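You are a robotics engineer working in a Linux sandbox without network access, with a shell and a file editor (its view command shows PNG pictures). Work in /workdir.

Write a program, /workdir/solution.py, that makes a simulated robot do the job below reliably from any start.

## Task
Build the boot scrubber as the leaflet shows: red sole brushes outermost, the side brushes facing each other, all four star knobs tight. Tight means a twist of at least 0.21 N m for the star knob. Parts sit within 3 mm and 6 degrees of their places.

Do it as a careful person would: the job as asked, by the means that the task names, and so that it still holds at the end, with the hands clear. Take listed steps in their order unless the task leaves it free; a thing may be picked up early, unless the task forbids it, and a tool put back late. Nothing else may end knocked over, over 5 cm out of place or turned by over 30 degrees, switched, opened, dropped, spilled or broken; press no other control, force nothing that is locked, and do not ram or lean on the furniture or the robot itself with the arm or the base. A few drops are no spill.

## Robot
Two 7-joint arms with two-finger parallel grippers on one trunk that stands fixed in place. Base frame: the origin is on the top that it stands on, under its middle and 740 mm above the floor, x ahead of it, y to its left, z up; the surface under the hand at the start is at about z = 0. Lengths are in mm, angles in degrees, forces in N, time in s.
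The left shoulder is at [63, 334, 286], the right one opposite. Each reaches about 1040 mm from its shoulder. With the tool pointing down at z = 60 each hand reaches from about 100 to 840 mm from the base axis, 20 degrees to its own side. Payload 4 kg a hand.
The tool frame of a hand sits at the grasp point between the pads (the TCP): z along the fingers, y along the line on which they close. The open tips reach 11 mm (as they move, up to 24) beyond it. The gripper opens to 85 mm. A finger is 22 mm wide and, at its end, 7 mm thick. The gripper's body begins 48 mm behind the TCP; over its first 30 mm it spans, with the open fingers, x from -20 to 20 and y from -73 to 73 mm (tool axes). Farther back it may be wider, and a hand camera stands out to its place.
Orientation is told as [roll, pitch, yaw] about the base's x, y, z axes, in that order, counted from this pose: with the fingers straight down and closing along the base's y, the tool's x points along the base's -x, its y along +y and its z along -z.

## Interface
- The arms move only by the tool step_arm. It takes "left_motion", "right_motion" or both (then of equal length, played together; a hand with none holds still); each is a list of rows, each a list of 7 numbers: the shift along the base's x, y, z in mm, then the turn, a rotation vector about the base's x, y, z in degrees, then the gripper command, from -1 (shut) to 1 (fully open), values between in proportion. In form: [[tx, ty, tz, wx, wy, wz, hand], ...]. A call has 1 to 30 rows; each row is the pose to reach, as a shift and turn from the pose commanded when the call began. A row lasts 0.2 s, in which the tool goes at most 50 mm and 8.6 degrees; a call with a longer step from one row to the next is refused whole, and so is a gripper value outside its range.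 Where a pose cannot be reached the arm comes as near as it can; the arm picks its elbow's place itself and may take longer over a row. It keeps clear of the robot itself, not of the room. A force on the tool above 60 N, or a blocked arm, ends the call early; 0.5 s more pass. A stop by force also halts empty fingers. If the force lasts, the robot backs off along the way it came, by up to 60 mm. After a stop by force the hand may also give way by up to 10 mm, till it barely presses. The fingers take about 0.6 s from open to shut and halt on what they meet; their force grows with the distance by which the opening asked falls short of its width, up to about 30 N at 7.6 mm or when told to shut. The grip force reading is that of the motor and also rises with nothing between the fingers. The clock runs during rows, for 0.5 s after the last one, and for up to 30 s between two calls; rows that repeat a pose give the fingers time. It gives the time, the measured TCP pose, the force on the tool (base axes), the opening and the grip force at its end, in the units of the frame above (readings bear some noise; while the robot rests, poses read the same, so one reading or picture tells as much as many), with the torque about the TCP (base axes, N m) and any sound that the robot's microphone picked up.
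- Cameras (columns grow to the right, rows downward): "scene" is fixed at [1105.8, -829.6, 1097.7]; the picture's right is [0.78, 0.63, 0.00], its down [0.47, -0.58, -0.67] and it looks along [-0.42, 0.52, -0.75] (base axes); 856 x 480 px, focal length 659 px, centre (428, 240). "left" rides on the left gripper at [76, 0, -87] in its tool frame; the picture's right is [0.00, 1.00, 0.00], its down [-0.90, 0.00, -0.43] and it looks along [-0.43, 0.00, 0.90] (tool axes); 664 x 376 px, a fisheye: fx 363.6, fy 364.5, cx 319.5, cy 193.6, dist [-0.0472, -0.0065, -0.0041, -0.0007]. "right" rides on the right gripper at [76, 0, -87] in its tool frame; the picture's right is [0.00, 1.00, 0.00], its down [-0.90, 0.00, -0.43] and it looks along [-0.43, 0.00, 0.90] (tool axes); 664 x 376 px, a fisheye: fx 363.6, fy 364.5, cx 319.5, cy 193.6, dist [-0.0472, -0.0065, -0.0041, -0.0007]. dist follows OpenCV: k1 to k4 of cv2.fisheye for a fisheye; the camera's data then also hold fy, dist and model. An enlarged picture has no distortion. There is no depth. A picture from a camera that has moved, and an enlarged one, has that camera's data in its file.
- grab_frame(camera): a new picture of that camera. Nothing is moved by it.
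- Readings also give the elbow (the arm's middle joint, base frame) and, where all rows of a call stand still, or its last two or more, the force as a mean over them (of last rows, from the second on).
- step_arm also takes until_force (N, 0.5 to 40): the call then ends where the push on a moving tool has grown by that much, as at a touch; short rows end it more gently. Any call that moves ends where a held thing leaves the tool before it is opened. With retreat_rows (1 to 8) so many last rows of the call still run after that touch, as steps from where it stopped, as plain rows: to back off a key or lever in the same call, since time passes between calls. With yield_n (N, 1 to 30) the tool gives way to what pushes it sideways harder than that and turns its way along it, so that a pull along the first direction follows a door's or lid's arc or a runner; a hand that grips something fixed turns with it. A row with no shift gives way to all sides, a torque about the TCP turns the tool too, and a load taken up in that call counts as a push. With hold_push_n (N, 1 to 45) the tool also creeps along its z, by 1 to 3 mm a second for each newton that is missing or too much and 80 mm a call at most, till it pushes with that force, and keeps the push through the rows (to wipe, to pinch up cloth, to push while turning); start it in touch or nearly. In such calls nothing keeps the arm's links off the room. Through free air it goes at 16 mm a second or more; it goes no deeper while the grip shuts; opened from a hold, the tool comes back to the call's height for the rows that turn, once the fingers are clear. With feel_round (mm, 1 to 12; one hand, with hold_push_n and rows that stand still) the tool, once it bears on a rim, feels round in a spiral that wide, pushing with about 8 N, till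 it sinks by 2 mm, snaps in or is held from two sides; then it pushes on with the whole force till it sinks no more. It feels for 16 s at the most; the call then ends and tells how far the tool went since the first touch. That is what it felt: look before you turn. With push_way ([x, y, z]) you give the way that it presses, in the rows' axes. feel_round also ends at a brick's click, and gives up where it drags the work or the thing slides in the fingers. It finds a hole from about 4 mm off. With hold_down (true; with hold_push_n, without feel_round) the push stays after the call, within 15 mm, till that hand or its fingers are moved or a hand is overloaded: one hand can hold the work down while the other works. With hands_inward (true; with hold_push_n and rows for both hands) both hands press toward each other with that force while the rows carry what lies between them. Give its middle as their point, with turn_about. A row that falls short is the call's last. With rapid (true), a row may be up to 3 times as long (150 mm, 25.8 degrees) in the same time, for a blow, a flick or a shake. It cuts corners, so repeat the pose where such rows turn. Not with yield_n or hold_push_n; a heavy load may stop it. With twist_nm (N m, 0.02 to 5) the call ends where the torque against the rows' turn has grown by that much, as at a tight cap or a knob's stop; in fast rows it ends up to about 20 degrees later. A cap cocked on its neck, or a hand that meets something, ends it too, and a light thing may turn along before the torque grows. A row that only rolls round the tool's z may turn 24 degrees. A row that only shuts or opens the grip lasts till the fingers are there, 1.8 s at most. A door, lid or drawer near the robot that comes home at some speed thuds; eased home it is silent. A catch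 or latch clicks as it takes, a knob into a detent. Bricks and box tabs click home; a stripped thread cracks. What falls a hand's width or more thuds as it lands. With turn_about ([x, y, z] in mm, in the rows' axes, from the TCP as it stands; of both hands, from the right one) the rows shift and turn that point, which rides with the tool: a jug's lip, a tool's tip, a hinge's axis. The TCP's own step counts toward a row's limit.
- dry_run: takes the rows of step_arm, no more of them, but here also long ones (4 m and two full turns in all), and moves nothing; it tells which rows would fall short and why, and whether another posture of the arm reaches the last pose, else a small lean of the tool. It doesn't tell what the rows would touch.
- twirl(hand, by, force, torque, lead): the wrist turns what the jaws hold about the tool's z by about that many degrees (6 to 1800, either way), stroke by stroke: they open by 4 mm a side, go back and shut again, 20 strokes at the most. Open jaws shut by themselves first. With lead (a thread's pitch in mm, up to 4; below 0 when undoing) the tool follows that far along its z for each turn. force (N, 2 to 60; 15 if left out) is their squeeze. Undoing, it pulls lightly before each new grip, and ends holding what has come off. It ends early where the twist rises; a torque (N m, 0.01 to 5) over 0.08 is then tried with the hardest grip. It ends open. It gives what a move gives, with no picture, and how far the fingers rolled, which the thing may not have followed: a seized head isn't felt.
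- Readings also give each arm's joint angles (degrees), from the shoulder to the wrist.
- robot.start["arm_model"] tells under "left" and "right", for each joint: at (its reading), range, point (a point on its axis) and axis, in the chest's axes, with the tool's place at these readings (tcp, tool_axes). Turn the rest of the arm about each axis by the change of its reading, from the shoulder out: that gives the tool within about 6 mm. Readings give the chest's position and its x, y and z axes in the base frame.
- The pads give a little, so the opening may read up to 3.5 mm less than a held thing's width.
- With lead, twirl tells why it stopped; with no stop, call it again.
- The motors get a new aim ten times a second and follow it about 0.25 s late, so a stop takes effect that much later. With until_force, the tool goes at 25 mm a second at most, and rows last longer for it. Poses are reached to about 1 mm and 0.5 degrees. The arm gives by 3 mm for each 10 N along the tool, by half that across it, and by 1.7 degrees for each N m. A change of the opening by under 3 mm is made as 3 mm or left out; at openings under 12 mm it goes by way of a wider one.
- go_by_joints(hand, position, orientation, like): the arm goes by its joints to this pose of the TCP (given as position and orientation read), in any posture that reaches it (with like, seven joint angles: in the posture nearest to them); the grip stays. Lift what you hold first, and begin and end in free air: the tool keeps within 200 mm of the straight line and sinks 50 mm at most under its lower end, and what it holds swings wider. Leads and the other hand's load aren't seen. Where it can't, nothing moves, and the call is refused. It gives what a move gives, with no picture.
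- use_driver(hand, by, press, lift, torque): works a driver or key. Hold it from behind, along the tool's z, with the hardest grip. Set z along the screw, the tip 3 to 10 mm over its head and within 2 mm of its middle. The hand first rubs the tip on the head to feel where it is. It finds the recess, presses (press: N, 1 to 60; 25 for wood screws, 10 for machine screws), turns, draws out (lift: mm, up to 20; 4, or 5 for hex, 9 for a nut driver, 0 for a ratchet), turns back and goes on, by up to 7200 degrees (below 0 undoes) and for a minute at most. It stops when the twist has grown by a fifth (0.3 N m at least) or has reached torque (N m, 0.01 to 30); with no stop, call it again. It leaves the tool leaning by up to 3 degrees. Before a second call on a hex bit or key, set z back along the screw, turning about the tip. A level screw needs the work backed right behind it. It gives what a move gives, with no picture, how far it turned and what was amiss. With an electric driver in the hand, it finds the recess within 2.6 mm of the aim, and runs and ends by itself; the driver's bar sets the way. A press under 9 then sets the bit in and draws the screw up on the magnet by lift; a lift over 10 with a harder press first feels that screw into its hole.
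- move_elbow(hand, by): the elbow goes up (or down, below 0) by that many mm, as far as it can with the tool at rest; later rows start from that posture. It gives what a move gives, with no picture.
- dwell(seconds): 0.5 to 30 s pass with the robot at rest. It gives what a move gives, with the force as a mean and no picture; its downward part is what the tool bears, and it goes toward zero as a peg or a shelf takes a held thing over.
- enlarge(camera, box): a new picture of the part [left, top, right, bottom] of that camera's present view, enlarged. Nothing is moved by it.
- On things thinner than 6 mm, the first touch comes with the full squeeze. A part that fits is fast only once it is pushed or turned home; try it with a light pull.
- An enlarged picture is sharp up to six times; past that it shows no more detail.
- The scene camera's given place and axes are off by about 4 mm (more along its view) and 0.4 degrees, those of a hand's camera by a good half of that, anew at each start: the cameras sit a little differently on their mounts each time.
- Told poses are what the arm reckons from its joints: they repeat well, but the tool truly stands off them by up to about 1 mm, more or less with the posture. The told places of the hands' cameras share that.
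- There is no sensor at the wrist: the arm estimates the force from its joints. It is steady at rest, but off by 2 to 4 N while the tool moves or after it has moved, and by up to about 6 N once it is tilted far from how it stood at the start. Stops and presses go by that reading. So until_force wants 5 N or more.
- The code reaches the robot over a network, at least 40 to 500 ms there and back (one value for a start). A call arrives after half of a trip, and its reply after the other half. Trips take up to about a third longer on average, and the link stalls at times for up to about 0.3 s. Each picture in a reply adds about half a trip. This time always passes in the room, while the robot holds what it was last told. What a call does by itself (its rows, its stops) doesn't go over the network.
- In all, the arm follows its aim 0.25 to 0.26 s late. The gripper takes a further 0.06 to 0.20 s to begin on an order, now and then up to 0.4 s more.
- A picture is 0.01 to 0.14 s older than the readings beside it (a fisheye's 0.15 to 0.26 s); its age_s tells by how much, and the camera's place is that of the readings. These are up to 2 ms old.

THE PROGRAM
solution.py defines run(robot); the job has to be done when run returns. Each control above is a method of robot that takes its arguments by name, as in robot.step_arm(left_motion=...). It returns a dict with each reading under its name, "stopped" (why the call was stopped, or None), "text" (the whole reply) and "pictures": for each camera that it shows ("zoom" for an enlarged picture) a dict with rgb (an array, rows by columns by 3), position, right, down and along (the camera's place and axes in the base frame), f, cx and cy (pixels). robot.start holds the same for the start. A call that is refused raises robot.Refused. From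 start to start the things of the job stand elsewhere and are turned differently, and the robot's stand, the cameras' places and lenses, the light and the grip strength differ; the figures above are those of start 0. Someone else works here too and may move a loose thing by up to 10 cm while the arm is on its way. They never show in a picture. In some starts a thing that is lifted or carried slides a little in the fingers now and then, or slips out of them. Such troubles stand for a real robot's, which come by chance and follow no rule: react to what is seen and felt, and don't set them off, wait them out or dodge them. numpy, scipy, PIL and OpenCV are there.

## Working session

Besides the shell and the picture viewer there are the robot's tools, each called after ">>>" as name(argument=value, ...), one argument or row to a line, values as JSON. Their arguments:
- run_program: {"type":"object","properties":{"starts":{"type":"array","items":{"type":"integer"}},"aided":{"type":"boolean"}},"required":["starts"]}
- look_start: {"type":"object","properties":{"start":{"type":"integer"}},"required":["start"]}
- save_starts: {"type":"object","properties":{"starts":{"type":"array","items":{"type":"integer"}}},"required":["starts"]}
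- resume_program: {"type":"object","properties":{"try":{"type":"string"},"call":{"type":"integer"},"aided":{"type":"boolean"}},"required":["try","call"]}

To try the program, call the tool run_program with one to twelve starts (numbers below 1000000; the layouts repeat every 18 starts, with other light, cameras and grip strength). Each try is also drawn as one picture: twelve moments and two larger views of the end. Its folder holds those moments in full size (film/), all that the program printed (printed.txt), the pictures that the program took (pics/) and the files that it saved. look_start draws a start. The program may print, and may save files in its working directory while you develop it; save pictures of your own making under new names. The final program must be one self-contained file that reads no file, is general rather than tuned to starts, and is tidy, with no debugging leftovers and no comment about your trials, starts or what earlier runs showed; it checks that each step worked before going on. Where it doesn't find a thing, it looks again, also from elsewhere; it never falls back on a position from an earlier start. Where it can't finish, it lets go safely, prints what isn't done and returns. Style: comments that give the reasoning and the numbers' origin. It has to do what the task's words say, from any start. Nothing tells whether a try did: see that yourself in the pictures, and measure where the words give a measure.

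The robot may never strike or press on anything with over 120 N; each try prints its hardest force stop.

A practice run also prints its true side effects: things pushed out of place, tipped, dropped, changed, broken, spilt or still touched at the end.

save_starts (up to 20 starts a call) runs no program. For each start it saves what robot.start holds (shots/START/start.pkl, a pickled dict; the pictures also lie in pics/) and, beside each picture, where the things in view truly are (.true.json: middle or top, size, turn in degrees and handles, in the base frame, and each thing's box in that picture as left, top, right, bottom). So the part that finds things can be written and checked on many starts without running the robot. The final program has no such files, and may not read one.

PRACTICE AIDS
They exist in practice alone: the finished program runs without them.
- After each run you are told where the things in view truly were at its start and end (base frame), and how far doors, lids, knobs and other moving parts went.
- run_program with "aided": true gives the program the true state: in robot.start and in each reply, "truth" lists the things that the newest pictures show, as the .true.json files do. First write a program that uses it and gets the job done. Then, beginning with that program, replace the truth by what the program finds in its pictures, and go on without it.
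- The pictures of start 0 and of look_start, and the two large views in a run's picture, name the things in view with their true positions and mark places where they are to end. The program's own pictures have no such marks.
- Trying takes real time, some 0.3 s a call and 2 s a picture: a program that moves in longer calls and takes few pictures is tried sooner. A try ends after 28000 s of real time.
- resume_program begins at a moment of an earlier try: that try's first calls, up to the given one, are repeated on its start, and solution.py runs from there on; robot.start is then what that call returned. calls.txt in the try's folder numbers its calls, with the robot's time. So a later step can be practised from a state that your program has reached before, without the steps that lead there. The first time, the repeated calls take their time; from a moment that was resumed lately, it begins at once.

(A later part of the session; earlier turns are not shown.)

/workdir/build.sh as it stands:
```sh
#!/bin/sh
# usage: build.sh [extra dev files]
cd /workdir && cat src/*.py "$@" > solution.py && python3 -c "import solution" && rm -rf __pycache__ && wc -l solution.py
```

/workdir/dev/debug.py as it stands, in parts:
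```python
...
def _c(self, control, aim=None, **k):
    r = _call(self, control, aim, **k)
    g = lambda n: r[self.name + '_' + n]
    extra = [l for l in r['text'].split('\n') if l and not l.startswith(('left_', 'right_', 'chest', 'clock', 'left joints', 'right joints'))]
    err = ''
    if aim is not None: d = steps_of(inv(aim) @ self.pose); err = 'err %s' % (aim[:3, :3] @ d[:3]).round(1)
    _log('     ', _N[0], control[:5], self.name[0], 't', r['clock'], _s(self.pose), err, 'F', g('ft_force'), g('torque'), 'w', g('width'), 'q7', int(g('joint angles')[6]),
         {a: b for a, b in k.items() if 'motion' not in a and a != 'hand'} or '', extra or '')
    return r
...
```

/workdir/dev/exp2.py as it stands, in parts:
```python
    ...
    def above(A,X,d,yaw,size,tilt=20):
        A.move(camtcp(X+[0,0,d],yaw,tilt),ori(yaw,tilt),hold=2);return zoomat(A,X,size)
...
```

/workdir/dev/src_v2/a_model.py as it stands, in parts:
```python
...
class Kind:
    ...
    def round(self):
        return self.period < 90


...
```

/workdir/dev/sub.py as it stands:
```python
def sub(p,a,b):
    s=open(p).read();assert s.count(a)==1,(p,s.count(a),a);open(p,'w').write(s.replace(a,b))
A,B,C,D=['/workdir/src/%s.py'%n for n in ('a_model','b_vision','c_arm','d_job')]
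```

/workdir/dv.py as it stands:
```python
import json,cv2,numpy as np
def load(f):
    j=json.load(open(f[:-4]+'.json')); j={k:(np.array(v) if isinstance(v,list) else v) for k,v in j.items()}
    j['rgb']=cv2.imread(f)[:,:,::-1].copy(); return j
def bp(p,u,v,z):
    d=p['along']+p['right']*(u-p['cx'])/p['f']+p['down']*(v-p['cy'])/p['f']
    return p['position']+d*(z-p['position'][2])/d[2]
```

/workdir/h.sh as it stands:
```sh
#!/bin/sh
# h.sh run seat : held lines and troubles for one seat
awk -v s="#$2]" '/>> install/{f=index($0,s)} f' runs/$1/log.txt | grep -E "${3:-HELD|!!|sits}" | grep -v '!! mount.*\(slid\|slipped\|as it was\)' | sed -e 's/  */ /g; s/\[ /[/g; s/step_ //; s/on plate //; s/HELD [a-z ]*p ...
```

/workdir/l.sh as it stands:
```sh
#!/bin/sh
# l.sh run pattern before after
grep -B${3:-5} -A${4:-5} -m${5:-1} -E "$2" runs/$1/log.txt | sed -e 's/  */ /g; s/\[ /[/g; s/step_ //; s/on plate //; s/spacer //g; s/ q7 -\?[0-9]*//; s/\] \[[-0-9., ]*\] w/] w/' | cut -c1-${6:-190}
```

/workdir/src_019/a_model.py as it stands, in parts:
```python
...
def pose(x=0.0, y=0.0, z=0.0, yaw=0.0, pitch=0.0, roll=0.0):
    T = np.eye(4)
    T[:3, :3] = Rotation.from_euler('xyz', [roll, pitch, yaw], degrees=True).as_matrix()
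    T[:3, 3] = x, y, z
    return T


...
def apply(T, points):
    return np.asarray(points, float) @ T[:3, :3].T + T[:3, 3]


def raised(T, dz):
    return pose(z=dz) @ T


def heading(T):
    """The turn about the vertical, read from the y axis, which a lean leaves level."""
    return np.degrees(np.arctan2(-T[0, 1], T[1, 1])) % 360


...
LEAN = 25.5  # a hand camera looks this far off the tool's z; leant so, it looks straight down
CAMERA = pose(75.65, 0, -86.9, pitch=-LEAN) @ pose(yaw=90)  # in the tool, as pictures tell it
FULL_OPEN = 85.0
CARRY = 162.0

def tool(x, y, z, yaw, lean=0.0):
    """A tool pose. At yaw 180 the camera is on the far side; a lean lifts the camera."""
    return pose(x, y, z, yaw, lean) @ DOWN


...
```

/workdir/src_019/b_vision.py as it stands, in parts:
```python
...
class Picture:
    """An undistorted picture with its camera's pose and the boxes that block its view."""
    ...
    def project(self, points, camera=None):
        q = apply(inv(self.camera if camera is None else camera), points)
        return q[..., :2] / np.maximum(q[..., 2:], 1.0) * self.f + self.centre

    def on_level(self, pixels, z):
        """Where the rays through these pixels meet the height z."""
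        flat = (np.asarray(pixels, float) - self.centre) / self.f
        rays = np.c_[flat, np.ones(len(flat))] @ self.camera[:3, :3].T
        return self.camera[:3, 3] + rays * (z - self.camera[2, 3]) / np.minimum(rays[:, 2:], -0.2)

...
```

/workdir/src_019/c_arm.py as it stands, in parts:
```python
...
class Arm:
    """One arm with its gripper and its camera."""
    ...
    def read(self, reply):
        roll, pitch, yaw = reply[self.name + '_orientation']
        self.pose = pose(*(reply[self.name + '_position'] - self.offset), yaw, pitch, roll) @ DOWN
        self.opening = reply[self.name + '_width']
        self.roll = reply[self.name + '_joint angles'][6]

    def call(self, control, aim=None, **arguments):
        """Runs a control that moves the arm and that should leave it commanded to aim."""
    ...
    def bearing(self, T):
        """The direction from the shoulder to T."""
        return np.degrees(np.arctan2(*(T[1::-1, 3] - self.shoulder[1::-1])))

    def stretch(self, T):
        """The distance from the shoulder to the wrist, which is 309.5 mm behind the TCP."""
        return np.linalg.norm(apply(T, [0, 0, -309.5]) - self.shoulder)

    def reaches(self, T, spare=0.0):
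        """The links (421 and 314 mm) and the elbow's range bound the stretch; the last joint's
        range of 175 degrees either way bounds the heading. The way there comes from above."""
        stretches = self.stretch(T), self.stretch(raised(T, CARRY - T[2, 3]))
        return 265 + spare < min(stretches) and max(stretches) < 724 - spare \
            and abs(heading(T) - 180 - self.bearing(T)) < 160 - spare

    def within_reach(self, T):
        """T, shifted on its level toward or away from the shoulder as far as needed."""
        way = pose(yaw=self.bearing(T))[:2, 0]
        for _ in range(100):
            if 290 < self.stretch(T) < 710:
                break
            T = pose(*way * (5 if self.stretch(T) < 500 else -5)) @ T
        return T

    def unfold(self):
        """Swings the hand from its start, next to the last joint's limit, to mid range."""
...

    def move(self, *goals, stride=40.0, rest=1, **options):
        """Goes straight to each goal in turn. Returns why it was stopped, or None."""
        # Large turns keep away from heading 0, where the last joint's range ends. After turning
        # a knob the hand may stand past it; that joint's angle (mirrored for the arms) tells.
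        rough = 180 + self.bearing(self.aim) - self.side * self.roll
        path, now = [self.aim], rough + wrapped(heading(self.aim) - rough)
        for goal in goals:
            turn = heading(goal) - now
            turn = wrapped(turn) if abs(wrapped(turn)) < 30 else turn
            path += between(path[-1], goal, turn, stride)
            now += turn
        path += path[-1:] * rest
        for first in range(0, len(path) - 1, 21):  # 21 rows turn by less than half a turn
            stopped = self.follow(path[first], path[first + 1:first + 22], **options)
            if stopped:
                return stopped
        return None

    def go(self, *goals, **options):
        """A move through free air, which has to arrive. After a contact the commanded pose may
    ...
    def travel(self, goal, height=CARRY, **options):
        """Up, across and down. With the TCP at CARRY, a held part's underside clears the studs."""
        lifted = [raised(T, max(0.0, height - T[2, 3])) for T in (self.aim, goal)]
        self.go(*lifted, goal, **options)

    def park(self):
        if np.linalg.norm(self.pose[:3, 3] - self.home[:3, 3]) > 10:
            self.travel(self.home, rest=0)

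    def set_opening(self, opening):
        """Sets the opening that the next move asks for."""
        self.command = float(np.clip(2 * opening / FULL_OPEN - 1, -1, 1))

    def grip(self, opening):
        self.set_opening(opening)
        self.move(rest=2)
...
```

View /workdir/pics/a.png

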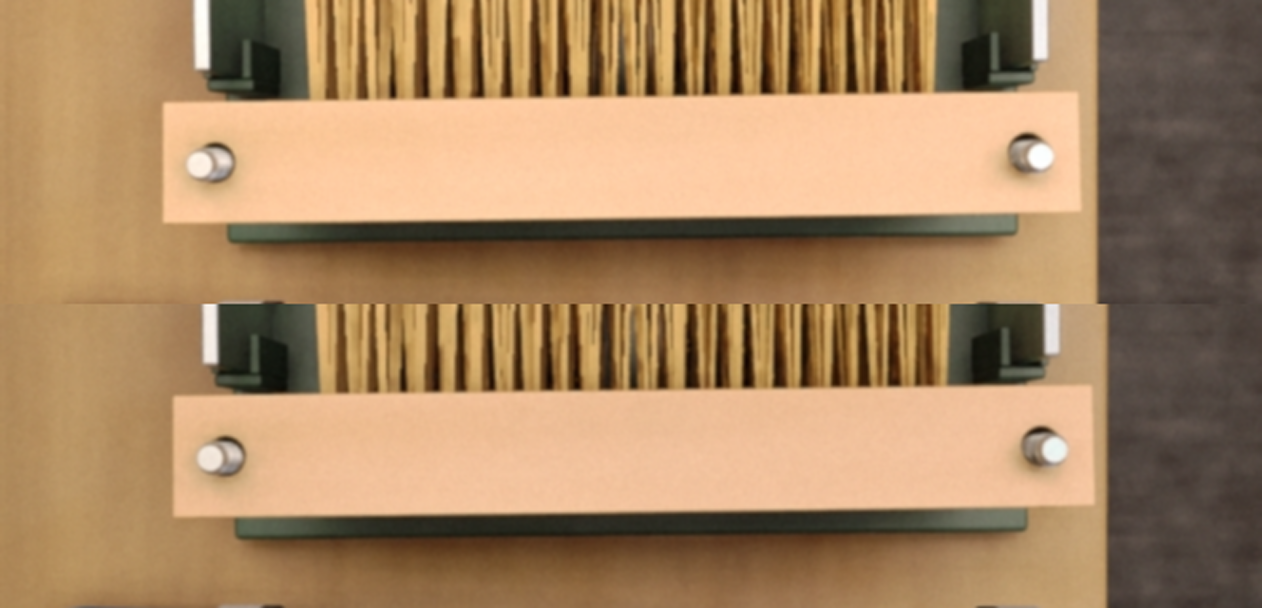

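```bash
cd /workdir && grep -c "leant" runs/01[3-9]*/log.txt | grep -v ':0'; grep -h "leant" runs/01[689]*/log.txt | sed -e 's/  */ /g; s/err.*q7/q7/' | cut -c1-200 | head -40; echo; cat runs/01[89]*/log.txt | grep -oE "\[['\"].*['\"]\]$" | tr ',' '\n' | sed -e 's/-\?[0-9.]\+/N/g' | sort | uniq -c | sort -rn | head -40 | cut -c1-220
```

```text
runs/015_start10/log.txt:3
runs/016_start25/log.txt:5
runs/016_start31/log.txt:3
runs/018_start39/log.txt:4
runs/018_start42/log.txt:1
runs/018_start43/log.txt:3
runs/018_start45/log.txt:1
runs/019_start46/log.txt:4
runs/019_start52/log.txt:3
runs/019_start57/log.txt:3
 849 step_ l t 1383.7 <488.3 292.6 34.8 r-0.0 p25.5 y-88.6> q7 -56 {'until_force': 10} ['the left upper arm leant on something, up to 11 N']
 850 step_ l t 1385.2 <488.3 292.4 34.9 r0.0 p25.5 y-88.5> q7 -56 ['the left upper arm leant on something, up to 10 N']
 852 step_ l t 1386.6 <487.8 292.8 64.7 r-0.1 p25.5 y-88.5> q7 -56 ['the left upper arm leant on something, up to 10 N']
 873 step_ l t 1439.4 <488.6 264.4 38.2 r0.1 p25.6 y-96.0> q7 -54 {'until_force': 10} ['the left upper arm leant on something, up to 4 N']
 876 step_ l t 1442.5 <487.9 263.9 69.2 r0.1 p25.5 y-96.0> q7 -54 ['the left upper arm leant on something, up to 9 N']
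 409 step_ l t 897.0 <443.6 241.4 35.0 r0.0 p25.2 y-87.1> q7 -61 {'until_force': 10} ['the left forearm leant on something, up to 10 N']
 410 step_ l t 898.4 <444.2 240.3 35.7 r0.1 p25.3 y-86.7> q7 -62 ['the left forearm leant on something, up to 12 N']
 412 step_ l t 899.7 <443.8 241.4 65.1 r-0.1 p25.7 y-86.8> q7 -62 ['the left forearm leant on something, up to 10 N']
 315 step_ l t 618.3 <540.5 349.5 36.3 r-0.0 p25.2 y-89.0> q7 -52 {'until_force': 10} ['the left upper arm leant on something, up to 22 N']
 316 step_ l t 619.7 <540.3 349.5 36.6 r0.2 p25.3 y-88.9> q7 -52 ['the left upper arm leant on something, up to 22 N']
 318 step_ l t 621.4 <539.5 349.5 55.0 r0.0 p25.3 y-89.0> q7 -52 {'until_force': 15} ['the left upper arm leant on something, up to 25 N']
 319 step_ l t 625.5 <568.8 41.5 188.3 r0.2 p25.7 y-179.0> q7 8 ['the left upper arm leant on something, up to 7 N']
 326 step_ l t 674.9 <384.6 284.7 85.6 r0.2 p25.5 y-91.8> q7 -46 ['the left upper arm leant on something, up to 9 N']
 304 step_ l t 524.9 <490.0 292.1 34.9 r-0.1 p25.4 y-88.8> q7 -56 {'until_force': 10} ['the left upper arm leant on something, up to 10 N']
 305 step_ l t 526.8 <489.9 292.1 34.9 r-0.1 p25.4 y-88.8> q7 -56 ['the left upper arm leant on something, up to 9 N']
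 307 step_ l t 528.4 <490.0 292.3 54.6 r-0.1 p25.4 y-88.8> q7 -56 {'until_force': 15} ['the left upper arm leant on something, up to 9 N']
 343 step_ l t 632.3 <480.0 288.3 35.1 r0.0 p25.6 y-85.0> q7 -60 ['the left upper arm leant on something, up to 6 N']
 332 step_ l t 671.6 <496.8 280.3 35.9 r0.2 p25.4 y-91.5> q7 -55 {'until_force': 10} ['the left upper arm leant on something, up to 26 N']
 333 step_ l t 673.7 <497.5 280.1 36.0 r-0.3 p25.4 y-91.7> q7 -55 ['the left upper arm leant on something, up to 25 N']
 335 step_ l t 675.7 <496.6 280.8 54.7 r-0.5 p25.6 y-91.9> q7 -54 {'until_force': 15} ['the left upper arm leant on something, up to 26 N']
 336 step_ l t 679.8 <508.7 -25.0 188.4 r-0.2 p25.3 y-179.1> q7 0 ['the left upper arm leant on something, up to 9 N']
 348 step_ l t 609.8 <386.7 275.7 34.5 r0.0 p25.4 y-88.8> q7 -53 {'until_force': 10} ['the left upper arm leant on something, up to 6 N']
 349 step_ l t 611.7 <387.1 275.6 34.6 r-0.0 p25.3 y-88.8> q7 -53 ['the left upper arm leant on something, up to 4 N']
 351 step_ l t 613.3 <387.3 275.3 55.1 r-0.1 p25.4 y-88.8> q7 -53 {'until_force': 15} ['the left upper arm leant on something, up to 6 N']
 410 step_ l t 862.8 <539.3 346.7 35.9 r0.2 p25.6 y-89.2> q7 -52 {'until_force': 10} ['the left upper arm leant on something, up to 24 N']
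 411 step_ l t 864.8 <538.8 347.4 35.7 r0.1 p25.5 y-89.2> q7 -52 ['the left upper arm leant on something, up to 24 N']
 413 step_ l t 867.0 <538.6 347.6 54.8 r0.0 p25.6 y-89.3> q7 -52 {'until_force': 15} ['the left upper arm leant on something, up to 22 N']

    302 ['fingers rolled: N'
    169  'strokes: N'
    166  'stopped: the twist at the wrist rose to the torque asked for']
    133  'strokes: N']
    110  as far along as the tool got"]
     80 ["stopped in row N (left hand): the force on the tool changed by as much as was asked; the commanded pose now lies on the row's line
     30 ["stopped in row N (right hand): the force on the tool changed by as much as was asked; the commanded pose now lies on the row's line
     19 ['the left upper arm leant on something
     19  up to N N']
      3  or the strokes slip
      3  at about N N m']
      3  'stopped: it turns too hard
      2 ['stopped in row N (left hand): the held thing left the tool; the commanded pose is now the measured one']
      1 ['stopped in row N (right hand): the held thing left the tool; the commanded pose is now the measured one']
```

```bash
cd /workdir && ls runs/019_start46 runs/019_start46/film | head -40; sed -n '328,337p' runs/019_start46/calls.txt | cut -c1-260; cat kin.py | head -60; cat dev/mkresume.py dev/_resume.py | cut -c1-200 | head -50
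```

```text
runs/019_start46:
calls.txt
dbg.pkl
film
film.png
log.txt
pics
printed.txt
solution.py

runs/019_start46/film:
00_0s.png
01_54s.png
02_103s.png
03_162s.png
04_229s.png
05_358s.png
06_503s.png
07_740s.png
08_952s.png
09_1278s.png
10_1558s.png
11_1861s.png
328 660.1 s enlarge
329 665.8 s step_arm
330 668.0 s step_arm
331 668.3 s enlarge
332 671.6 s step_arm
333 673.7 s step_arm
334 674.0 s enlarge
335 675.7 s step_arm
336 679.8 s step_arm
337 680.0 s enlarge
import numpy as np,pickle
from scipy.spatial.transform import Rotation as Rot
from scipy.optimize import least_squares
M=pickle.load(open('/workdir/shots/0/start.pkl','rb'))['arm_model']
R0=np.diag([-1.,1,-1])
def fk(h,q):
    m=M[h];R=np.eye(3);t=np.zeros(3);pts=[]
    for a,p,d in zip(m['axis'],m['point'],np.array(q)-m['at']):
        p=np.array(p);pts.append(R@p+t+[0,0,285.7])
        Ri=Rot.from_rotvec(np.array(a)*np.radians(d)).as_matrix()
        t=t+R@(p-Ri@p);R=R@Ri
    return R@m['tcp']+t+[0,0,285.7],R@np.array(m['tool_axes']).T,np.array(pts)
def ik(h,p,yaw,tilt,like):
    Rt=Rot.from_euler('xyz',[0,tilt,yaw],degrees=True).as_matrix()@R0
    def f(q):
        x,R,_=fk(h,q)
        return np.r_[x-p,Rot.from_matrix(R@Rt.T).as_rotvec(degrees=True)*3,(q-like)[:6]*0.01]
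    r=least_squares(f,np.array(like,float)); return r.x,np.abs(r.fun[:6]).max()
# mkresume.py run index_of_seat -> dev/_resume.py ; prints the call to resume from
import sys,pickle,base64
S=pickle.load(open(f'/workdir/runs/{sys.argv[1]}/dbg.pkl','rb'))[2]
n=[k for k,v in S.items() if v['done']==int(sys.argv[2])][0]
open('/workdir/dev/_resume.py','w').write(f'''
import base64 as _b
_ST=_pk.loads(_b.b64decode({base64.b64encode(pickle.dumps(S[n]))!r}))
_N[0]={n}
def _build(self):
    self.plate=_ST['plate']; self.done=list(SEATS[:_ST['done']]); self.vacated=_ST.get('vacated',[])
    for a,c,m in zip(self.arms,_ST['corr'],_ST['command']): a.correction,a.command=c,m
    for a,o in zip(self.arms,_ST['offset']): a.offset=o
    self.arms[0].call('dwell',seconds=1); self.arms[1].call('dwell',seconds=0.5)
    self.seen={{k:_ST['seen'][k.name] for k in self.seen}}
    self.finish() if hasattr(self,'finish') else [(self.install(s),self.done.append(s)) for s in SEATS[len(self.done):]]
Job.build=_build
_ainit=Arm.__init__
def _ai(self,robot,name):
    robot.start.setdefault('pictures',{{}})
    if name not in robot.start['pictures']: robot.start['pictures'][name]=robot.grab_frame(camera=name)['pictures'][name]
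    _ainit(self,robot,name)
Arm.__init__=_ai
''')
print('resume from',n)

import base64 as _b
_ST=_pk.loads(_b.b64decode(b'gASVxgQAAAAAAAB9lCiMBXBsYXRllIwWbnVtcHkuX2NvcmUubXVsdGlhcnJheZSMDF9yZWNvbnN0cnVjdJSTlIwFbnVtcHmUjAduZGFycmF5lJOUSwCFlEMBYpSHlFKUKEsBSwRLBIaUaAWMBWR0eXBllJOUjAJmOJSJiIeUUpQ
_N[0]=489
def _build(self):
    self.plate=_ST['plate']; self.done=list(SEATS[:_ST['done']]); self.vacated=[pose(414,-291,5,88),pose(491,-298,5,87),pose(412,268,5,88)]
    for a,c,m in zip(self.arms,_ST['corr'],_ST['command']): a.correction,a.command=c,m
    for a,o in zip(self.arms,_ST['offset']): a.offset=o
    self.arms[0].call('dwell',seconds=1); self.arms[1].call('dwell',seconds=0.5)
    self.seen={k:_ST['seen'][k.name] for k in self.seen}
    self.finish() if hasattr(self,'finish') else [(self.install(s),self.done.append(s)) for s in SEATS[len(self.done):]]
Job.build=_build
_ainit=Arm.__init__
def _ai(self,robot,name):
    robot.start.setdefault('pictures',{})
    if name not in robot.start['pictures']: robot.start['pictures'][name]=robot.grab_frame(camera=name)['pictures'][name]
    _ainit(self,robot,name)
Arm.__init__=_ai
```

View /workdir/start0/pics/000_scene.png

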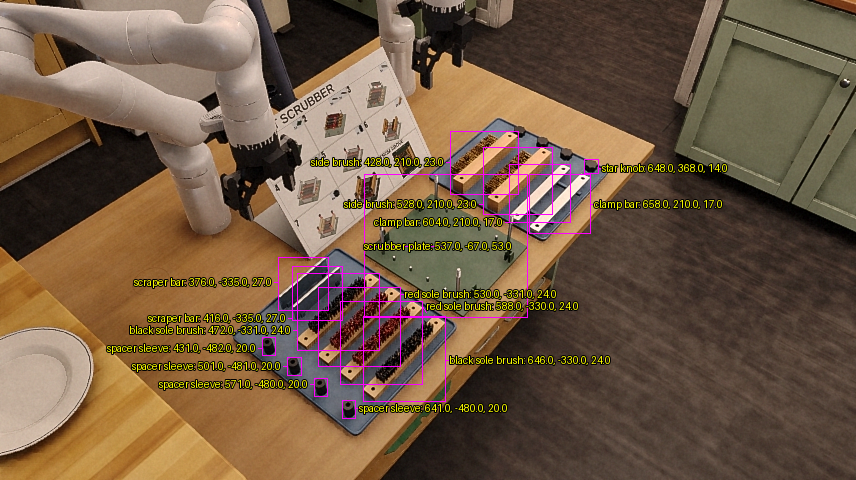

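```bash
cd /workdir && cat > solution.py <<'E'
def run(robot):
    s = robot.start
    print(s['text'])
    robot.grab_frame(camera='scene')
    robot.enlarge(camera='scene', box=[200, 0, 560, 260])
    robot.grab_frame(camera='right')
E
```

```text
(no output)
```

>>> resume_program(
  try="019_start46",
  call=333,
)

```text
start 46: the program ran to its end; ended at 675 s after 3 calls; force stops 0; side effects: scrub side0 is still touched; boot scrubber leaflet is still touched; picture: runs/020_start46/film.png
truly, at the start (base frame, mm): scrubber plate middle [511.0, -23.0, 53.0], turned 91.0 degrees; red sole brush middle [549.0, -301.0, 24.0], turned 87.0 degrees; black sole brush middle [607.0, -304.0, 24.0], turned 87.0 degrees; black sole brush middle [414.0, -291.0, 24.0], turned -92.0 degrees; red sole brush middle [491.0, -298.0, 24.0], turned 87.0 degrees; scraper bar middle [377.0, -295.0, 27.0], turned 87.0 degrees; clamp bar middle [626.0, 263.0, 17.0], turned 88.0 degrees; side brush middle [496.0, 267.0, 23.0], turned 88.0 degrees; scraper bar middle [337.0, -293.0, 27.0], turned 87.0 degrees; clamp bar middle [572.0, 265.0, 17.0], turned 88.0 degrees; side brush middle [396.0, 270.0, 23.0], turned 88.0 degrees; spacer sleeve middle [592.0, -454.0, 20.0], turned 87.0 degrees; spacer sleeve middle [522.0, -450.0, 20.0], turned 87.0 degrees; spacer sleeve middle [452.0, -446.0, 20.0], turned 87.0 degrees; spacer sleeve middle [382.0, -443.0, 20.0], turned 87.0 degrees; star knob middle [620.0, 421.0, 14.0], turned 88.0 degrees
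truly, at the end (base frame, mm): scrubber plate middle [511.0, -23.0, 53.0], turned 91.0 degrees; red sole brush middle [442.0, -23.0, 28.0], turned 90.0 degrees; black sole brush middle [534.0, -22.0, 28.0], turned 91.0 degrees; black sole brush middle [489.0, -22.0, 28.0], turned -89.0 degrees; red sole brush middle [580.0, -23.0, 28.0], turned 91.0 degrees; scraper bar middle [388.0, -25.0, 31.0], turned 91.0 degrees; clamp bar middle [511.0, 70.0, 27.0], turned -179.0 degrees; side brush middle [497.0, 267.0, 23.0], turned 88.0 degrees; scraper bar middle [635.0, -22.0, 31.0], turned 91.0 degrees; clamp bar middle [513.0, -116.0, 27.0], turned -180.0 degrees; side brush middle [396.0, 270.0, 23.0], turned 88.0 degrees; spacer sleeve middle [410.0, 70.0, 46.0], turned 43.0 degrees; spacer sleeve middle [610.0, 72.0, 46.0], turned 30.0 degrees; spacer sleeve middle [612.0, -114.0, 46.0], turned 0.0 degrees; spacer sleeve middle [412.0, -117.0, 46.0], turned 26.0 degrees; star knob middle [620.0, 421.0, 14.0], turned 88.0 degrees
clock: 673.7
left_position: [497.3, 279.5, 35.3]
left_orientation: [-0.3, 25.4, -91.7]
left_ft_force: [1.6, -1.1, 0.3]
left_mean force: [1.38, -1.06, 0.2]
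left_torque: [0.24, 0.05, 0.03]
left_width: 64.1
left_gripper_force: 36.7
left_joint angles: [65.0, 80.6, 87.1, 103.2, -60.7, 69.9, -55.4]
left_elbow: [246.0, -42.2, 347.9]
right_position: [420.2, -470.3, 300.8]
right_orientation: [-0.2, 0.1, -179.6]
right_ft_force: [-2.0, -0.1, -0.3]
right_mean force: [-1.77, -0.13, -0.14]
right_torque: [0.07, -0.37, -0.25]
right_width: 85.3
right_gripper_force: 0.2
right_joint angles: [-27.3, 11.8, -7.0, 94.5, 1.3, 73.7, 20.5]
right_elbow: [133.1, -373.9, 698.0]
left joints allow a turn about the tool's z of: [330.0, -130.0]
the left upper arm leant on something, up to 25 N
chest position: [-0.1, -0.0, 286.0]
chest axes: [[1.0, 0.0, 0.0001], [0.0, 1.0, 0.0002], [-0.0001, -0.0002, 1.0]]
```

```bash
cd /workdir && ./build.sh && ls runs/020_start46/pics | tail; python3 - <<'E'
import cv2,glob
f=sorted(glob.glob('/workdir/runs/020_start46/pics/*scene.png'))[-1]
a=cv2.imread(f);cv2.imwrite('/workdir/pics/a.png',a)
import pickle,numpy as np
M=pickle.load(open('/workdir/shots/0/start.pkl','rb'))['arm_model']
for h in M: print(h,M[h])
E
```

```text
1288 solution.py
381_scene.json
381_scene.png
382_zoom.json
382_zoom.png
383_right.json
383_right.png
left {'at': [33.49, 29.11, -10.6, 52.9, 5.21, 98.43, 138.05], 'range': [[-175.0, 175.0], [-126.0, 126.0], [-175.0, 175.0], [2.0, 145.0], [-175.0, 175.0], [-117.0, 117.0], [-175.0, 175.0]], 'point': [[60.0, 330.0, -128.3], [63.0, 334.5, 0.0], [151.9, 283.3, 183.8], [232.9, 222.2, 368.2], [381.8, 79.5, 399.1], [459.6, 9.2, 414.5], [459.3, 9.3, 247.1]], 'axis': [[0.0, 0.0, -1.0], [0.5518, 0.834, 0.0], [0.4058, -0.2685, 0.8737], [0.6763, 0.7312, -0.0895], [0.7351, -0.6622, 0.1455], [0.6693, 0.743, 0.0004], [-0.0006, 0.001, -1.0]], 'slides': [False, False, False, False, False, False, False], 'tcp': [459.3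, 9.4, 105.0], 'tool_axes': [[-1.0, 0.001, 0.0006], [0.001, 1.0, 0.001], [-0.0006, 0.001, -1.0]]}
right {'at': [108.66, -41.3, 71.98, 102.92, 38.92, 91.83, 139.35], 'range': [[-175.0, 175.0], [-126.0, 126.0], [-175.0, 175.0], [2.0, 145.0], [-175.0, 175.0], [-117.0, 117.0], [-175.0, 175.0]], 'point': [[60.0, -330.0, -128.3], [65.1, -328.3, 0.0], [115.6, -457.8, 158.1], [156.7, -585.7, 320.1], [311.4, -446.3, 330.6], [391.7, -377.2, 333.9], [391.5, -377.2, 166.4]], 'axis': [[0.0, 0.0, 1.0], [-0.9474, -0.32, 0.0], [-0.2112, 0.6253, -0.7512], [-0.5217, 0.5778, 0.6277], [-0.7585, -0.651, -0.0311], [-0.6513, 0.7588, -0.0003], [0.0005, 0.0007, 1.0]], 'slides': [False, False, False, False, False, False, False], 'tcp': [391.4, -377.3, 24.4], 'tool_axes': [[-1.0, 0.0002, 0.0005], [0.0002, 1.0, -0.0007], [-0.0005, -0.0007, -1.0]]}
```

View /workdir/pics/a.png

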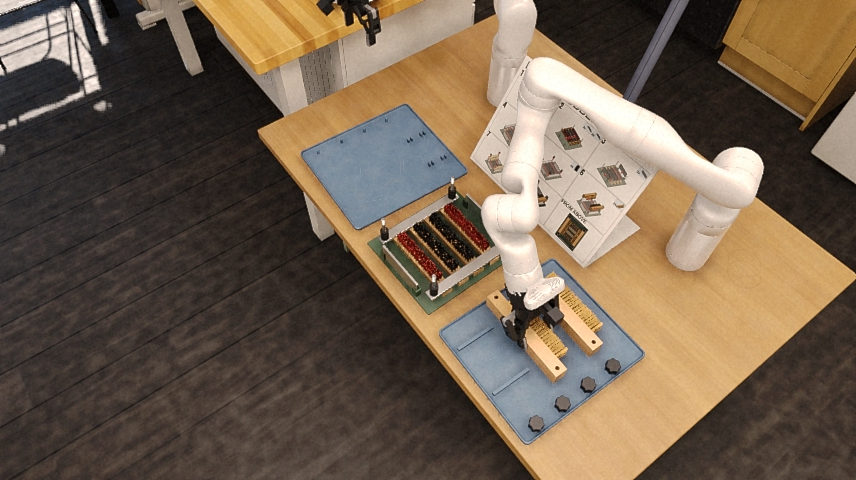

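```bash
cd /workdir && cat > dev/x_elbow.py <<'E'

def run(robot):
    robot.start.setdefault('pictures',{})
    robot.start['pictures']['left']=robot.grab_frame(camera='left')['pictures']['left']
    a=Arm(robot,'left'); c=a.call
    def call(control,aim=None,**k):
        r=c(control,aim,**k)
        print(control[:6],r['clock'],np.round(a.pose[:3,3],1),round(heading(a.pose),1),r['left_elbow'],[round(q) for q in r['left_joint angles']],[l for l in r['text'].split('\n') if 'leant' in l or ('elbow' in l and '_elbow' not in l)] or '',r['stopped'] or '')
        return r
    a.call=call
    a.call('dwell',seconds=0.5)
    for yaw in (120,150,180,210,240,268): a.move(tool(500,285,162,yaw,LEAN),rest=0)
    a.call('move_elbow',a.aim,hand='left',by=400)
    a.move(rest=10)
    a.move(tool(497,281,86,268,LEAN),rest=2)
    a.move(tool(497,281,66,268,LEAN),stride=2,until_force=10)
    a.move(tool(497,281,162,268,LEAN),rest=0)
    a.move(tool(508,-25,188,180,LEAN),rest=2)
    a.call('move_elbow',a.aim,hand='left',by=400)
    a.move(tool(500,285,162,90,LEAN),rest=2)
    a.call('move_elbow',a.aim,hand='left',by=400)
    for yaw in (180,268):
        a.move(tool(500,285,162,yaw,LEAN),rest=0)
        a.call('move_elbow',a.aim,hand='left',by=400)
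    a.move(tool(390,285,162,268,LEAN),rest=0)
    a.move(tool(390,285,86,268,LEAN),rest=0)
    a.call('move_elbow',a.aim,hand='left',by=400)
    a.park()
    a.call('move_elbow',a.aim,hand='left',by=400)
E
./build.sh dev/x_elbow.py; python3 - <<'E'
exec(open('/workdir/dev/off.py').read())
p=Picture(load('/workdir/runs/020_start46/pics/381_scene.png'))
a,b=p.on_level([(472,158),(585,265)],0);print(a,b,np.linalg.norm(a-b))
for z in (240,260,280,300,320):
    t=p.on_level([(527,57)],z)[0];print(z,t,np.dot(t-a,b-a)/np.linalg.norm(b-a),np.linalg.norm(t-a))
E
```

```text
1317 solution.py
[ 290.9  -199.76    0.  ] [285.87 210.26   0.  ] 410.05516766316106
240 [ 130.12 -213.31  240.  ] -11.574305312004048 289.19763727173284
260 [ 148.09 -197.05  260.  ] 4.463907761721696 296.65253317542505
280 [ 166.06 -180.79  280.  ] 20.502120835447325 307.1562466405822
300 [ 184.03 -164.53  300.  ] 36.540333909172844 320.40907701928995
320 [ 202.01 -148.27  320.  ] 52.57854698289859 336.085964892118
```

>>> resume_program(
  try="019_start46",
  call=328,
)

```text
start 46: the program ran to its end; ended at 716 s after 26 calls; force stops 0; side effects: none; picture: runs/021_start46/film.png
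truly, at the start (base frame, mm): scrubber plate middle [511.0, -23.0, 53.0], turned 91.0 degrees; red sole brush middle [549.0, -301.0, 24.0], turned 87.0 degrees; black sole brush middle [607.0, -304.0, 24.0], turned 87.0 degrees; black sole brush middle [414.0, -291.0, 24.0], turned -92.0 degrees; red sole brush middle [491.0, -298.0, 24.0], turned 87.0 degrees; scraper bar middle [377.0, -295.0, 27.0], turned 87.0 degrees; clamp bar middle [626.0, 263.0, 17.0], turned 88.0 degrees; side brush middle [496.0, 267.0, 23.0], turned 88.0 degrees; scraper bar middle [337.0, -293.0, 27.0], turned 87.0 degrees; clamp bar middle [572.0, 265.0, 17.0], turned 88.0 degrees; side brush middle [396.0, 270.0, 23.0], turned 88.0 degrees; spacer sleeve middle [592.0, -454.0, 20.0], turned 87.0 degrees; spacer sleeve middle [522.0, -450.0, 20.0], turned 87.0 degrees; spacer sleeve middle [452.0, -446.0, 20.0], turned 87.0 degrees; spacer sleeve middle [382.0, -443.0, 20.0], turned 87.0 degrees; star knob middle [620.0, 421.0, 14.0], turned 88.0 degrees
truly, at the end (base frame, mm): scrubber plate middle [511.0, -23.0, 53.0], turned 91.0 degrees; red sole brush middle [442.0, -23.0, 28.0], turned 90.0 degrees; black sole brush middle [534.0, -22.0, 28.0], turned 91.0 degrees; black sole brush middle [489.0, -22.0, 28.0], turned -89.0 degrees; red sole brush middle [580.0, -23.0, 28.0], turned 91.0 degrees; scraper bar middle [388.0, -25.0, 31.0], turned 91.0 degrees; clamp bar middle [511.0, 70.0, 27.0], turned -179.0 degrees; side brush middle [496.0, 267.0, 23.0], turned 88.0 degrees; scraper bar middle [635.0, -22.0, 31.0], turned 91.0 degrees; clamp bar middle [513.0, -116.0, 27.0], turned -180.0 degrees; side brush middle [396.0, 270.0, 23.0], turned 88.0 degrees; spacer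 sleeve middle [410.0, 70.0, 46.0], turned 43.0 degrees; spacer sleeve middle [610.0, 72.0, 46.0], turned 30.0 degrees; spacer sleeve middle [612.0, -114.0, 46.0], turned 0.0 degrees; spacer sleeve middle [412.0, -117.0, 46.0], turned 26.0 degrees; star knob middle [620.0, 421.0, 14.0], turned 88.0 degrees
dwell 661.9 [514.  297.9 158.9] 90.0 [315.1, 260.9, 613.0] [17, 38, 46, 99, -52, 75, 139]  
step_a 663.5 [499.  284.7 162.7] 120.2 [256.1, 240.0, 646.9] [27, 30, 53, 116, -61, 60, 121]  
step_a 665.0 [499.5 284.9 161.9] 150.0 [208.0, 212.0, 662.0] [41, 26, 60, 125, -69, 43, 97]  
step_a 666.7 [500.7 285.2 162.4] 180.1 [173.1, 149.0, 649.0] [61, 30, 72, 128, -67, 31, 59]  
step_a 668.3 [499.7 285.5 161.7] 210.2 [162.9, 30.1, 562.9] [73, 48, 88, 122, -60, 43, 15]  
step_a 669.9 [499.9 285.1 161.6] 240.0 [186.8, -25.0, 472.1] [72, 63, 95, 111, -52, 61, -24]  
step_a 671.5 [499.4 284.6 162.2] 267.9 [236.0, -27.1, 422.0] [66, 70, 98, 98, -48, 79, -54]  
move_e 675.2 [499.9 284.5 161.9] 267.7 [256.0, 207.0, 637.0] [34, 33, 17, 97, 18, 60, -116]  
step_a 678.0 [499.9 284.5 161.8] 267.7 [256.1, 206.0, 637.1] [34, 33, 17, 97, 18, 60, -116]  
step_a 679.5 [496.7 281.8  86.1] 267.9 [293.0, 186.0, 604.6] [33, 40, 16, 101, 18, 49, -121]  
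step_a 682.7 [496.8 280.8  65.8] 267.9 [303.1, 178.0, 593.9] [33, 43, 16, 102, 18, 47, -122]  
step_a 684.2 [496.8 280.8 162. ] 267.8 [252.9, 206.1, 638.0] [34, 33, 17, 98, 18, 60, -117]  
step_a 687.6 [508.2 -24.9 188.3] 180.1 [220.2, 182.8, 646.2] [44, 31, -6, 94, 34, 43, -72]  
move_e 688.7 [508.1 -25.1 188.1] 180.1 [219.9, 182.0, 646.0] [44, 31, -6, 94, 34, 43, -72]  
step_a 692.5 [500.3 285.1 162.2] 90.1 [268.1, 616.1, 515.1] [-52, 58, -79, 99, 37, 60, 59]  
move_e 695.5 [500. 285. 162.] 90.1 [258.1, 440.9, 640.0] [-28, 33, -25, 100, -15, 53, 106]  
step_a 698.8 [500.4 285.3 162.4] 180.2 [172.0, 262.9, 686.0] [34, 18, 32, 127, -29, 15, 21]  
move_e 699.9 [500.3 285.2 161.9] 180.0 [172.0, 262.9, 686.0] [34, 18, 32, 127, -29, 15, 21]  
step_a 703.2 [499.7 285.5 161.5] 268.1 [221.8, 12.1, 509.1] [65, 57, 82, 98, -34, 67, -68]  
move_e 706.2 [499.9 285.3 161.8] 268.0 [251.0, 191.1, 634.0] [38, 34, 23, 97, 14, 59, -113]  
step_a 707.8 [390.2 285.2 162.8] 268.0 [177.9, 209.1, 671.2] [48, 23, 25, 116, 18, 53, -123]  
step_a 708.9 [389.5 284.9  85.3] 268.0 [227.0, 164.0, 635.0] [46, 34, 24, 120, 16, 40, -126]  
move_e 710.4 [390.  284.9  86.3] 267.9 [243.8, 200.0, 641.0] [36, 32, 11, 120, 26, 42, -136]  
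step_a 714.7 [419.6 469.9 300.1] 180.3 [133.0, 377.0, 698.0] [-29, 12, -10, 94, 2, 74, 19]  
move_e 715.8 [419.6 469.9 300. ] 179.8 [133.0, 377.0, 698.0] [-29, 12, -10, 94, 2, 74, 20]
```

```bash
cd /workdir && ./build.sh && ls shots | tr '\n' ' ' && python3 - <<'E'
exec(open('/workdir/dev/off.py').read())
C=np.array([[291,-200,0],[286,210,0],[138,208,254],[143,-202,254.]])
ims=[]
for s in range(18):
    f=sorted(glob.glob(f'/workdir/shots/{s}/pics/*scene.png'))
    if not f: continue
    p=Picture(load(f[0]));im=cv2.imread(f[0]);uv=p.project(C)
    cv2.polylines(im,[uv.astype(np.int32)],True,(0,0,255),1,cv2.LINE_AA)
    c=uv.mean(0);im=cv2.getRectSubPix(im,(300,280),(float(c[0]),float(c[1])));im=cv2.resize(im,None,fx=.7,fy=.7,interpolation=cv2.INTER_AREA);cv2.putText(im,str(s),(3,18),0,.6,(0,255,255),2);ims.append(im)
while len(ims)%6: ims.append(ims[0]*0)
cv2.imwrite('pics/a.png',np.vstack([np.hstack(ims[j:j+6]) for j in range(0,len(ims),6)]))
E
```

```text
1288 solution.py
0 1 10 11 12 13 14 15 16 17 2 3 4 5 6 7 8 9 
```

View /workdir/pics/a.png

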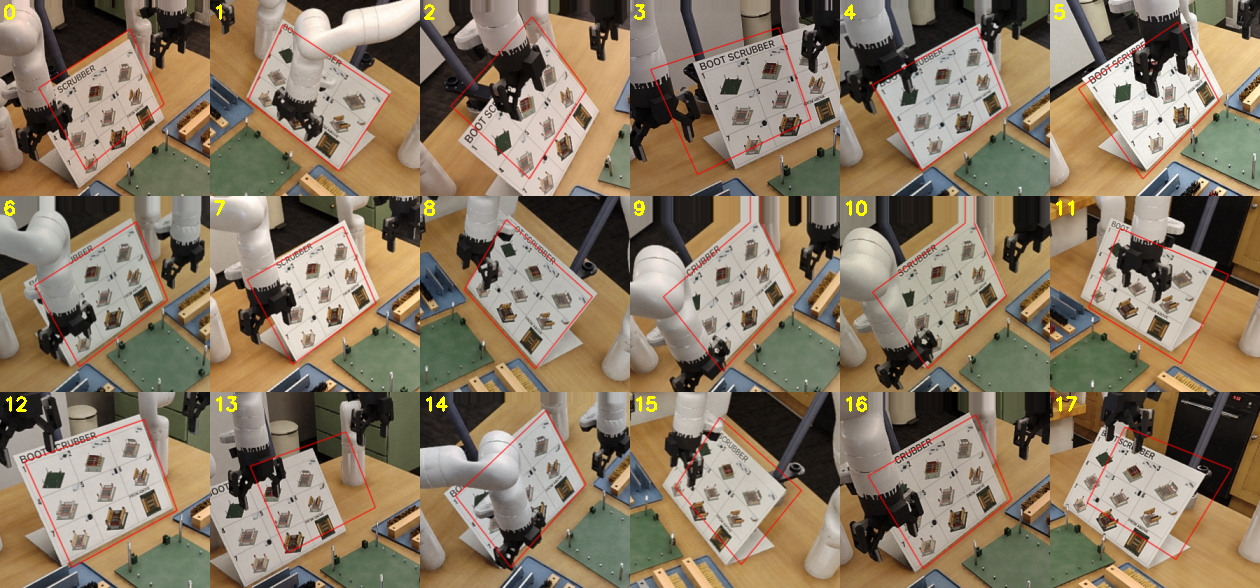

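```bash
cd /workdir && grep -h ">> set_down" runs/01[89]*/log.txt | awk '{print $5}' | sort | uniq -c; python3 - <<'E'
import pickle,numpy as np
np.set_printoptions(precision=2,suppress=True,linewidth=170)
res=pickle.load(open('/tmp/rej.pkl','rb'));col=pickle.load(open('/tmp/col.pkl','rb'))
def gr(f):
    r=f['g']/f['gr'];return r,f['grain']*r
real=[r for r in col if r[0]=='star knob' or r[0]=='mounted knob' and r[1][:3] in('018','019') and r[3]['q']>0.4]
v=np.array([gr(r[3]) for r in real]);print('real abs',np.percentile(v[:,1],[50,90,99,100]),'excess',np.percentile(v[:,1]-0.04*v[:,0],[50,90,99,100]))
print([(r[0],r[1],r[2],np.round(gr(r[3]),1)) for r in sorted(real,key=lambda r:-(gr(r[3])[1]-0.04*gr(r[3])[0]))[:6]])
cl=[r for r in res if r[0]=='star knob' and not r[4] and r[3]['grain']>0.06 and 0.6<r[3]['rb']<1.9]
v=np.array([gr(r[3]) for r in cl]);print('clutter excess',np.sort(v[:,1]-0.04*v[:,0])[:30])
E
python3 - <<'E'
exec(open('/workdir/dev/sub.py').read())
# --- the elbow
sub(C,"""        self.roll = reply[self.name + '_joint angles'][6]
""","""        self.roll = reply[self.name + '_joint angles'][6]
        self.elbow_height = reply[self.name + '_elbow'][2]
""")
sub(C,'''    def stretch(self, T):
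        """The distance from the shoulder to the wrist, which is 309.5 mm behind the TCP."""
        return np.linalg.norm(apply(T, [0, 0, -309.5]) - self.shoulder)

    def reaches(self, T, spare=0.0):
        """The links (421 and 314 mm) and the elbow's range bound the stretch; the last joint's
        range of 175 degrees either way bounds the heading. The way there comes from above."""
        stretches = self.stretch(T), self.stretch(raised(T, CARRY - T[2, 3]))
        return 265 + spare < min(stretches) and max(stretches) < 724 - spare \\
            and abs(heading(T) - 180 - self.bearing(T)) < 160 - spare
''','''    def stretch(self, T):
        """The distance from the shoulder to the wrist."""
        return np.linalg.norm(apply(T, WRIST) - self.shoulder)

    def slope(self, T):
        """How steeply the upper arm rises with the tool at T and the elbow at its highest."""
        stretch = self.stretch(T)
        bend = (UPPER_ARM ** 2 + stretch ** 2 - FOREARM ** 2) / (2 * UPPER_ARM * stretch)
        rise = (apply(T, WRIST) - self.shoulder)[2] / stretch
        return np.degrees(np.arcsin(rise) + np.arccos(np.clip(bend, -1, 1)))

    def reaches(self, T, spare=0.0):
        """The links and the elbow's range bound the stretch; the last joint's range of 175
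        degrees either way bounds the heading. The way there comes from above. Toward the middle
        the upper arm (55 mm in radius) passes over the leaflet, whose top is only 30 mm under
        the shoulder and may stand 100 mm from it; that takes a slope of 17 degrees."""
        stretches = self.stretch(T), self.stretch(raised(T, CARRY - T[2, 3]))
        return 265 + spare < min(stretches) and max(stretches) < 724 - spare \\
            and abs(heading(T) - 180 - self.bearing(T)) < 160 - spare \\
            and (self.side * self.bearing(T) > -20 or self.slope(T) > 19 + spare / 2)
''')
sub(C,'''    def move(self, *goals, stride=40.0, rest=1, **options):
        """Goes straight to each goal in turn. Returns why it was stopped, or None."""
        # Large turns''','''    def path(self, *goals, stride=40.0):
        """The commanded pose and, from it, one pose a row straight to each goal in turn."""
        # Large turns''')
sub(C,'''            now += turn
        path += path[-1:] * rest
''','''            now += turn
        return path

    def move(self, *goals, stride=40.0, rest=1, **options):
        """Goes straight to each goal in turn. Returns why it was stopped, or None."""
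        path = self.path(*goals, stride=stride)
        path += path[-1:] * rest
''')
sub(C,'''        """Up, across and down. With the TCP at CARRY, a held part's underside clears the studs."""
        lifted = [raised(T, max(0.0, height - T[2, 3])) for T in (self.aim, goal)]
        self.go(*lifted, goal, **options)
''','''        """Up, across and down. With the TCP at CARRY, a held part's underside clears the studs.
        The elbow sinks as the hand turns, so it is lifted after each quarter turn (11 rows)."""
        way = self.path(*(raised(T, max(0.0, height - T[2, 3])) for T in (self.aim, goal)))
        for first in range(1, len(way), 11):
            self.go(*way[first:first + 11], rest=0)
            self.lift_elbow()
        self.go(goal, **options)

    def lift_elbow(self):
        """Keeps the upper arm off the leaflet. At a slope of 45 degrees it is far from it."""
        sine = min(np.sin(np.radians(self.slope(self.pose))) - 0.05, np.sin(np.radians(45)))
        if self.elbow_height < self.shoulder[2] + UPPER_ARM * sine:
            self.call('move_elbow', self.aim, hand=self.name, by=UPPER_ARM)
''')
sub(A,"""FULL_OPEN = 85.0
""","""UPPER_ARM, FOREARM, WRIST = 421.0, 314.0, (0, 0, -309.5)  # from the arm model; WRIST in the tool
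FULL_OPEN = 85.0
""")
E
sed -i "s/'q7', int(g('joint angles')\[6\]),/'q7', int(g('joint angles')[6]), 'el', g('elbow'), 'sl %d' % self.slope(self.pose),/" dev/debug.py; sed -i 's/s\/ q7 -\\?\[0-9\]\*\/\//s\/ q7 .*sl [0-9-]*\/\//' l.sh h.sh; grep -n "q7" l.sh h.sh dev/debug.py | cut -c1-250
```

```text
     29 5.0
      1 96.7
real abs [ 4.41  7.72  9.45 10.47] excess [1.23 5.07 6.78 7.54]
[('mounted knob', '018_start37', 492, array([73.4, 10.5], dtype=float32)), ('mounted knob', '018_start37', 505, array([68.9, 10.1], dtype=float32)), ('mounted knob', '019_start56', 521, array([69. ,  9.8], dtype=float32)), ('mounted knob', '019_start56', 509, array([71.2,  9.8], dtype=float32)), ('mounted knob', '018_start44', 552, array([71.9,  9.8], dtype=float32)), ('mounted knob', '019_start46', 550, array([66.5,  9.4], dtype=float32))]
clutter excess [ 6.07  6.25  7.29  7.6   8.46  8.85  9.41  9.55  9.97 10.13 10.48 10.51 11.09 11.19 11.22 11.3  11.44 11.67 12.03 12.32 12.43 13.61 13.9  14.02 14.09 14.22 14.48 14.52
 14.54 14.74]
l.sh:3:grep -B${3:-5} -A${4:-5} -m${5:-1} -E "$2" runs/$1/log.txt | sed -e 's/  */ /g; s/\[ /[/g; s/step_ //; s/on plate //; s/spacer //g; s/ q7 .*sl [0-9-]*//; s/\] \[[-0-9., ]*\] w/] w/' | cut -c1-${6:-190}
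h.sh:3:awk -v s="#$2]" '/>> install/{f=index($0,s)} f' runs/$1/log.txt | grep -E "${3:-HELD|!!|sits}" | grep -v '!! mount.*\(slid\|slipped\|as it was\)' | sed -e 's/  */ /g; s/\[ /[/g; s/step_ //; s/on plate //; s/HELD [a-z ]*pic//; s/slide //; s/ q7
dev/debug.py:40:    _log('     ', _N[0], control[:5], self.name[0], 't', r['clock'], _s(self.pose), err, 'F', g('ft_force'), g('torque'), 'w', g('width'), 'q7', int(g('joint angles')[6]), 'el', g('elbow'), 'sl %d' % self.slope(self.pose),
```

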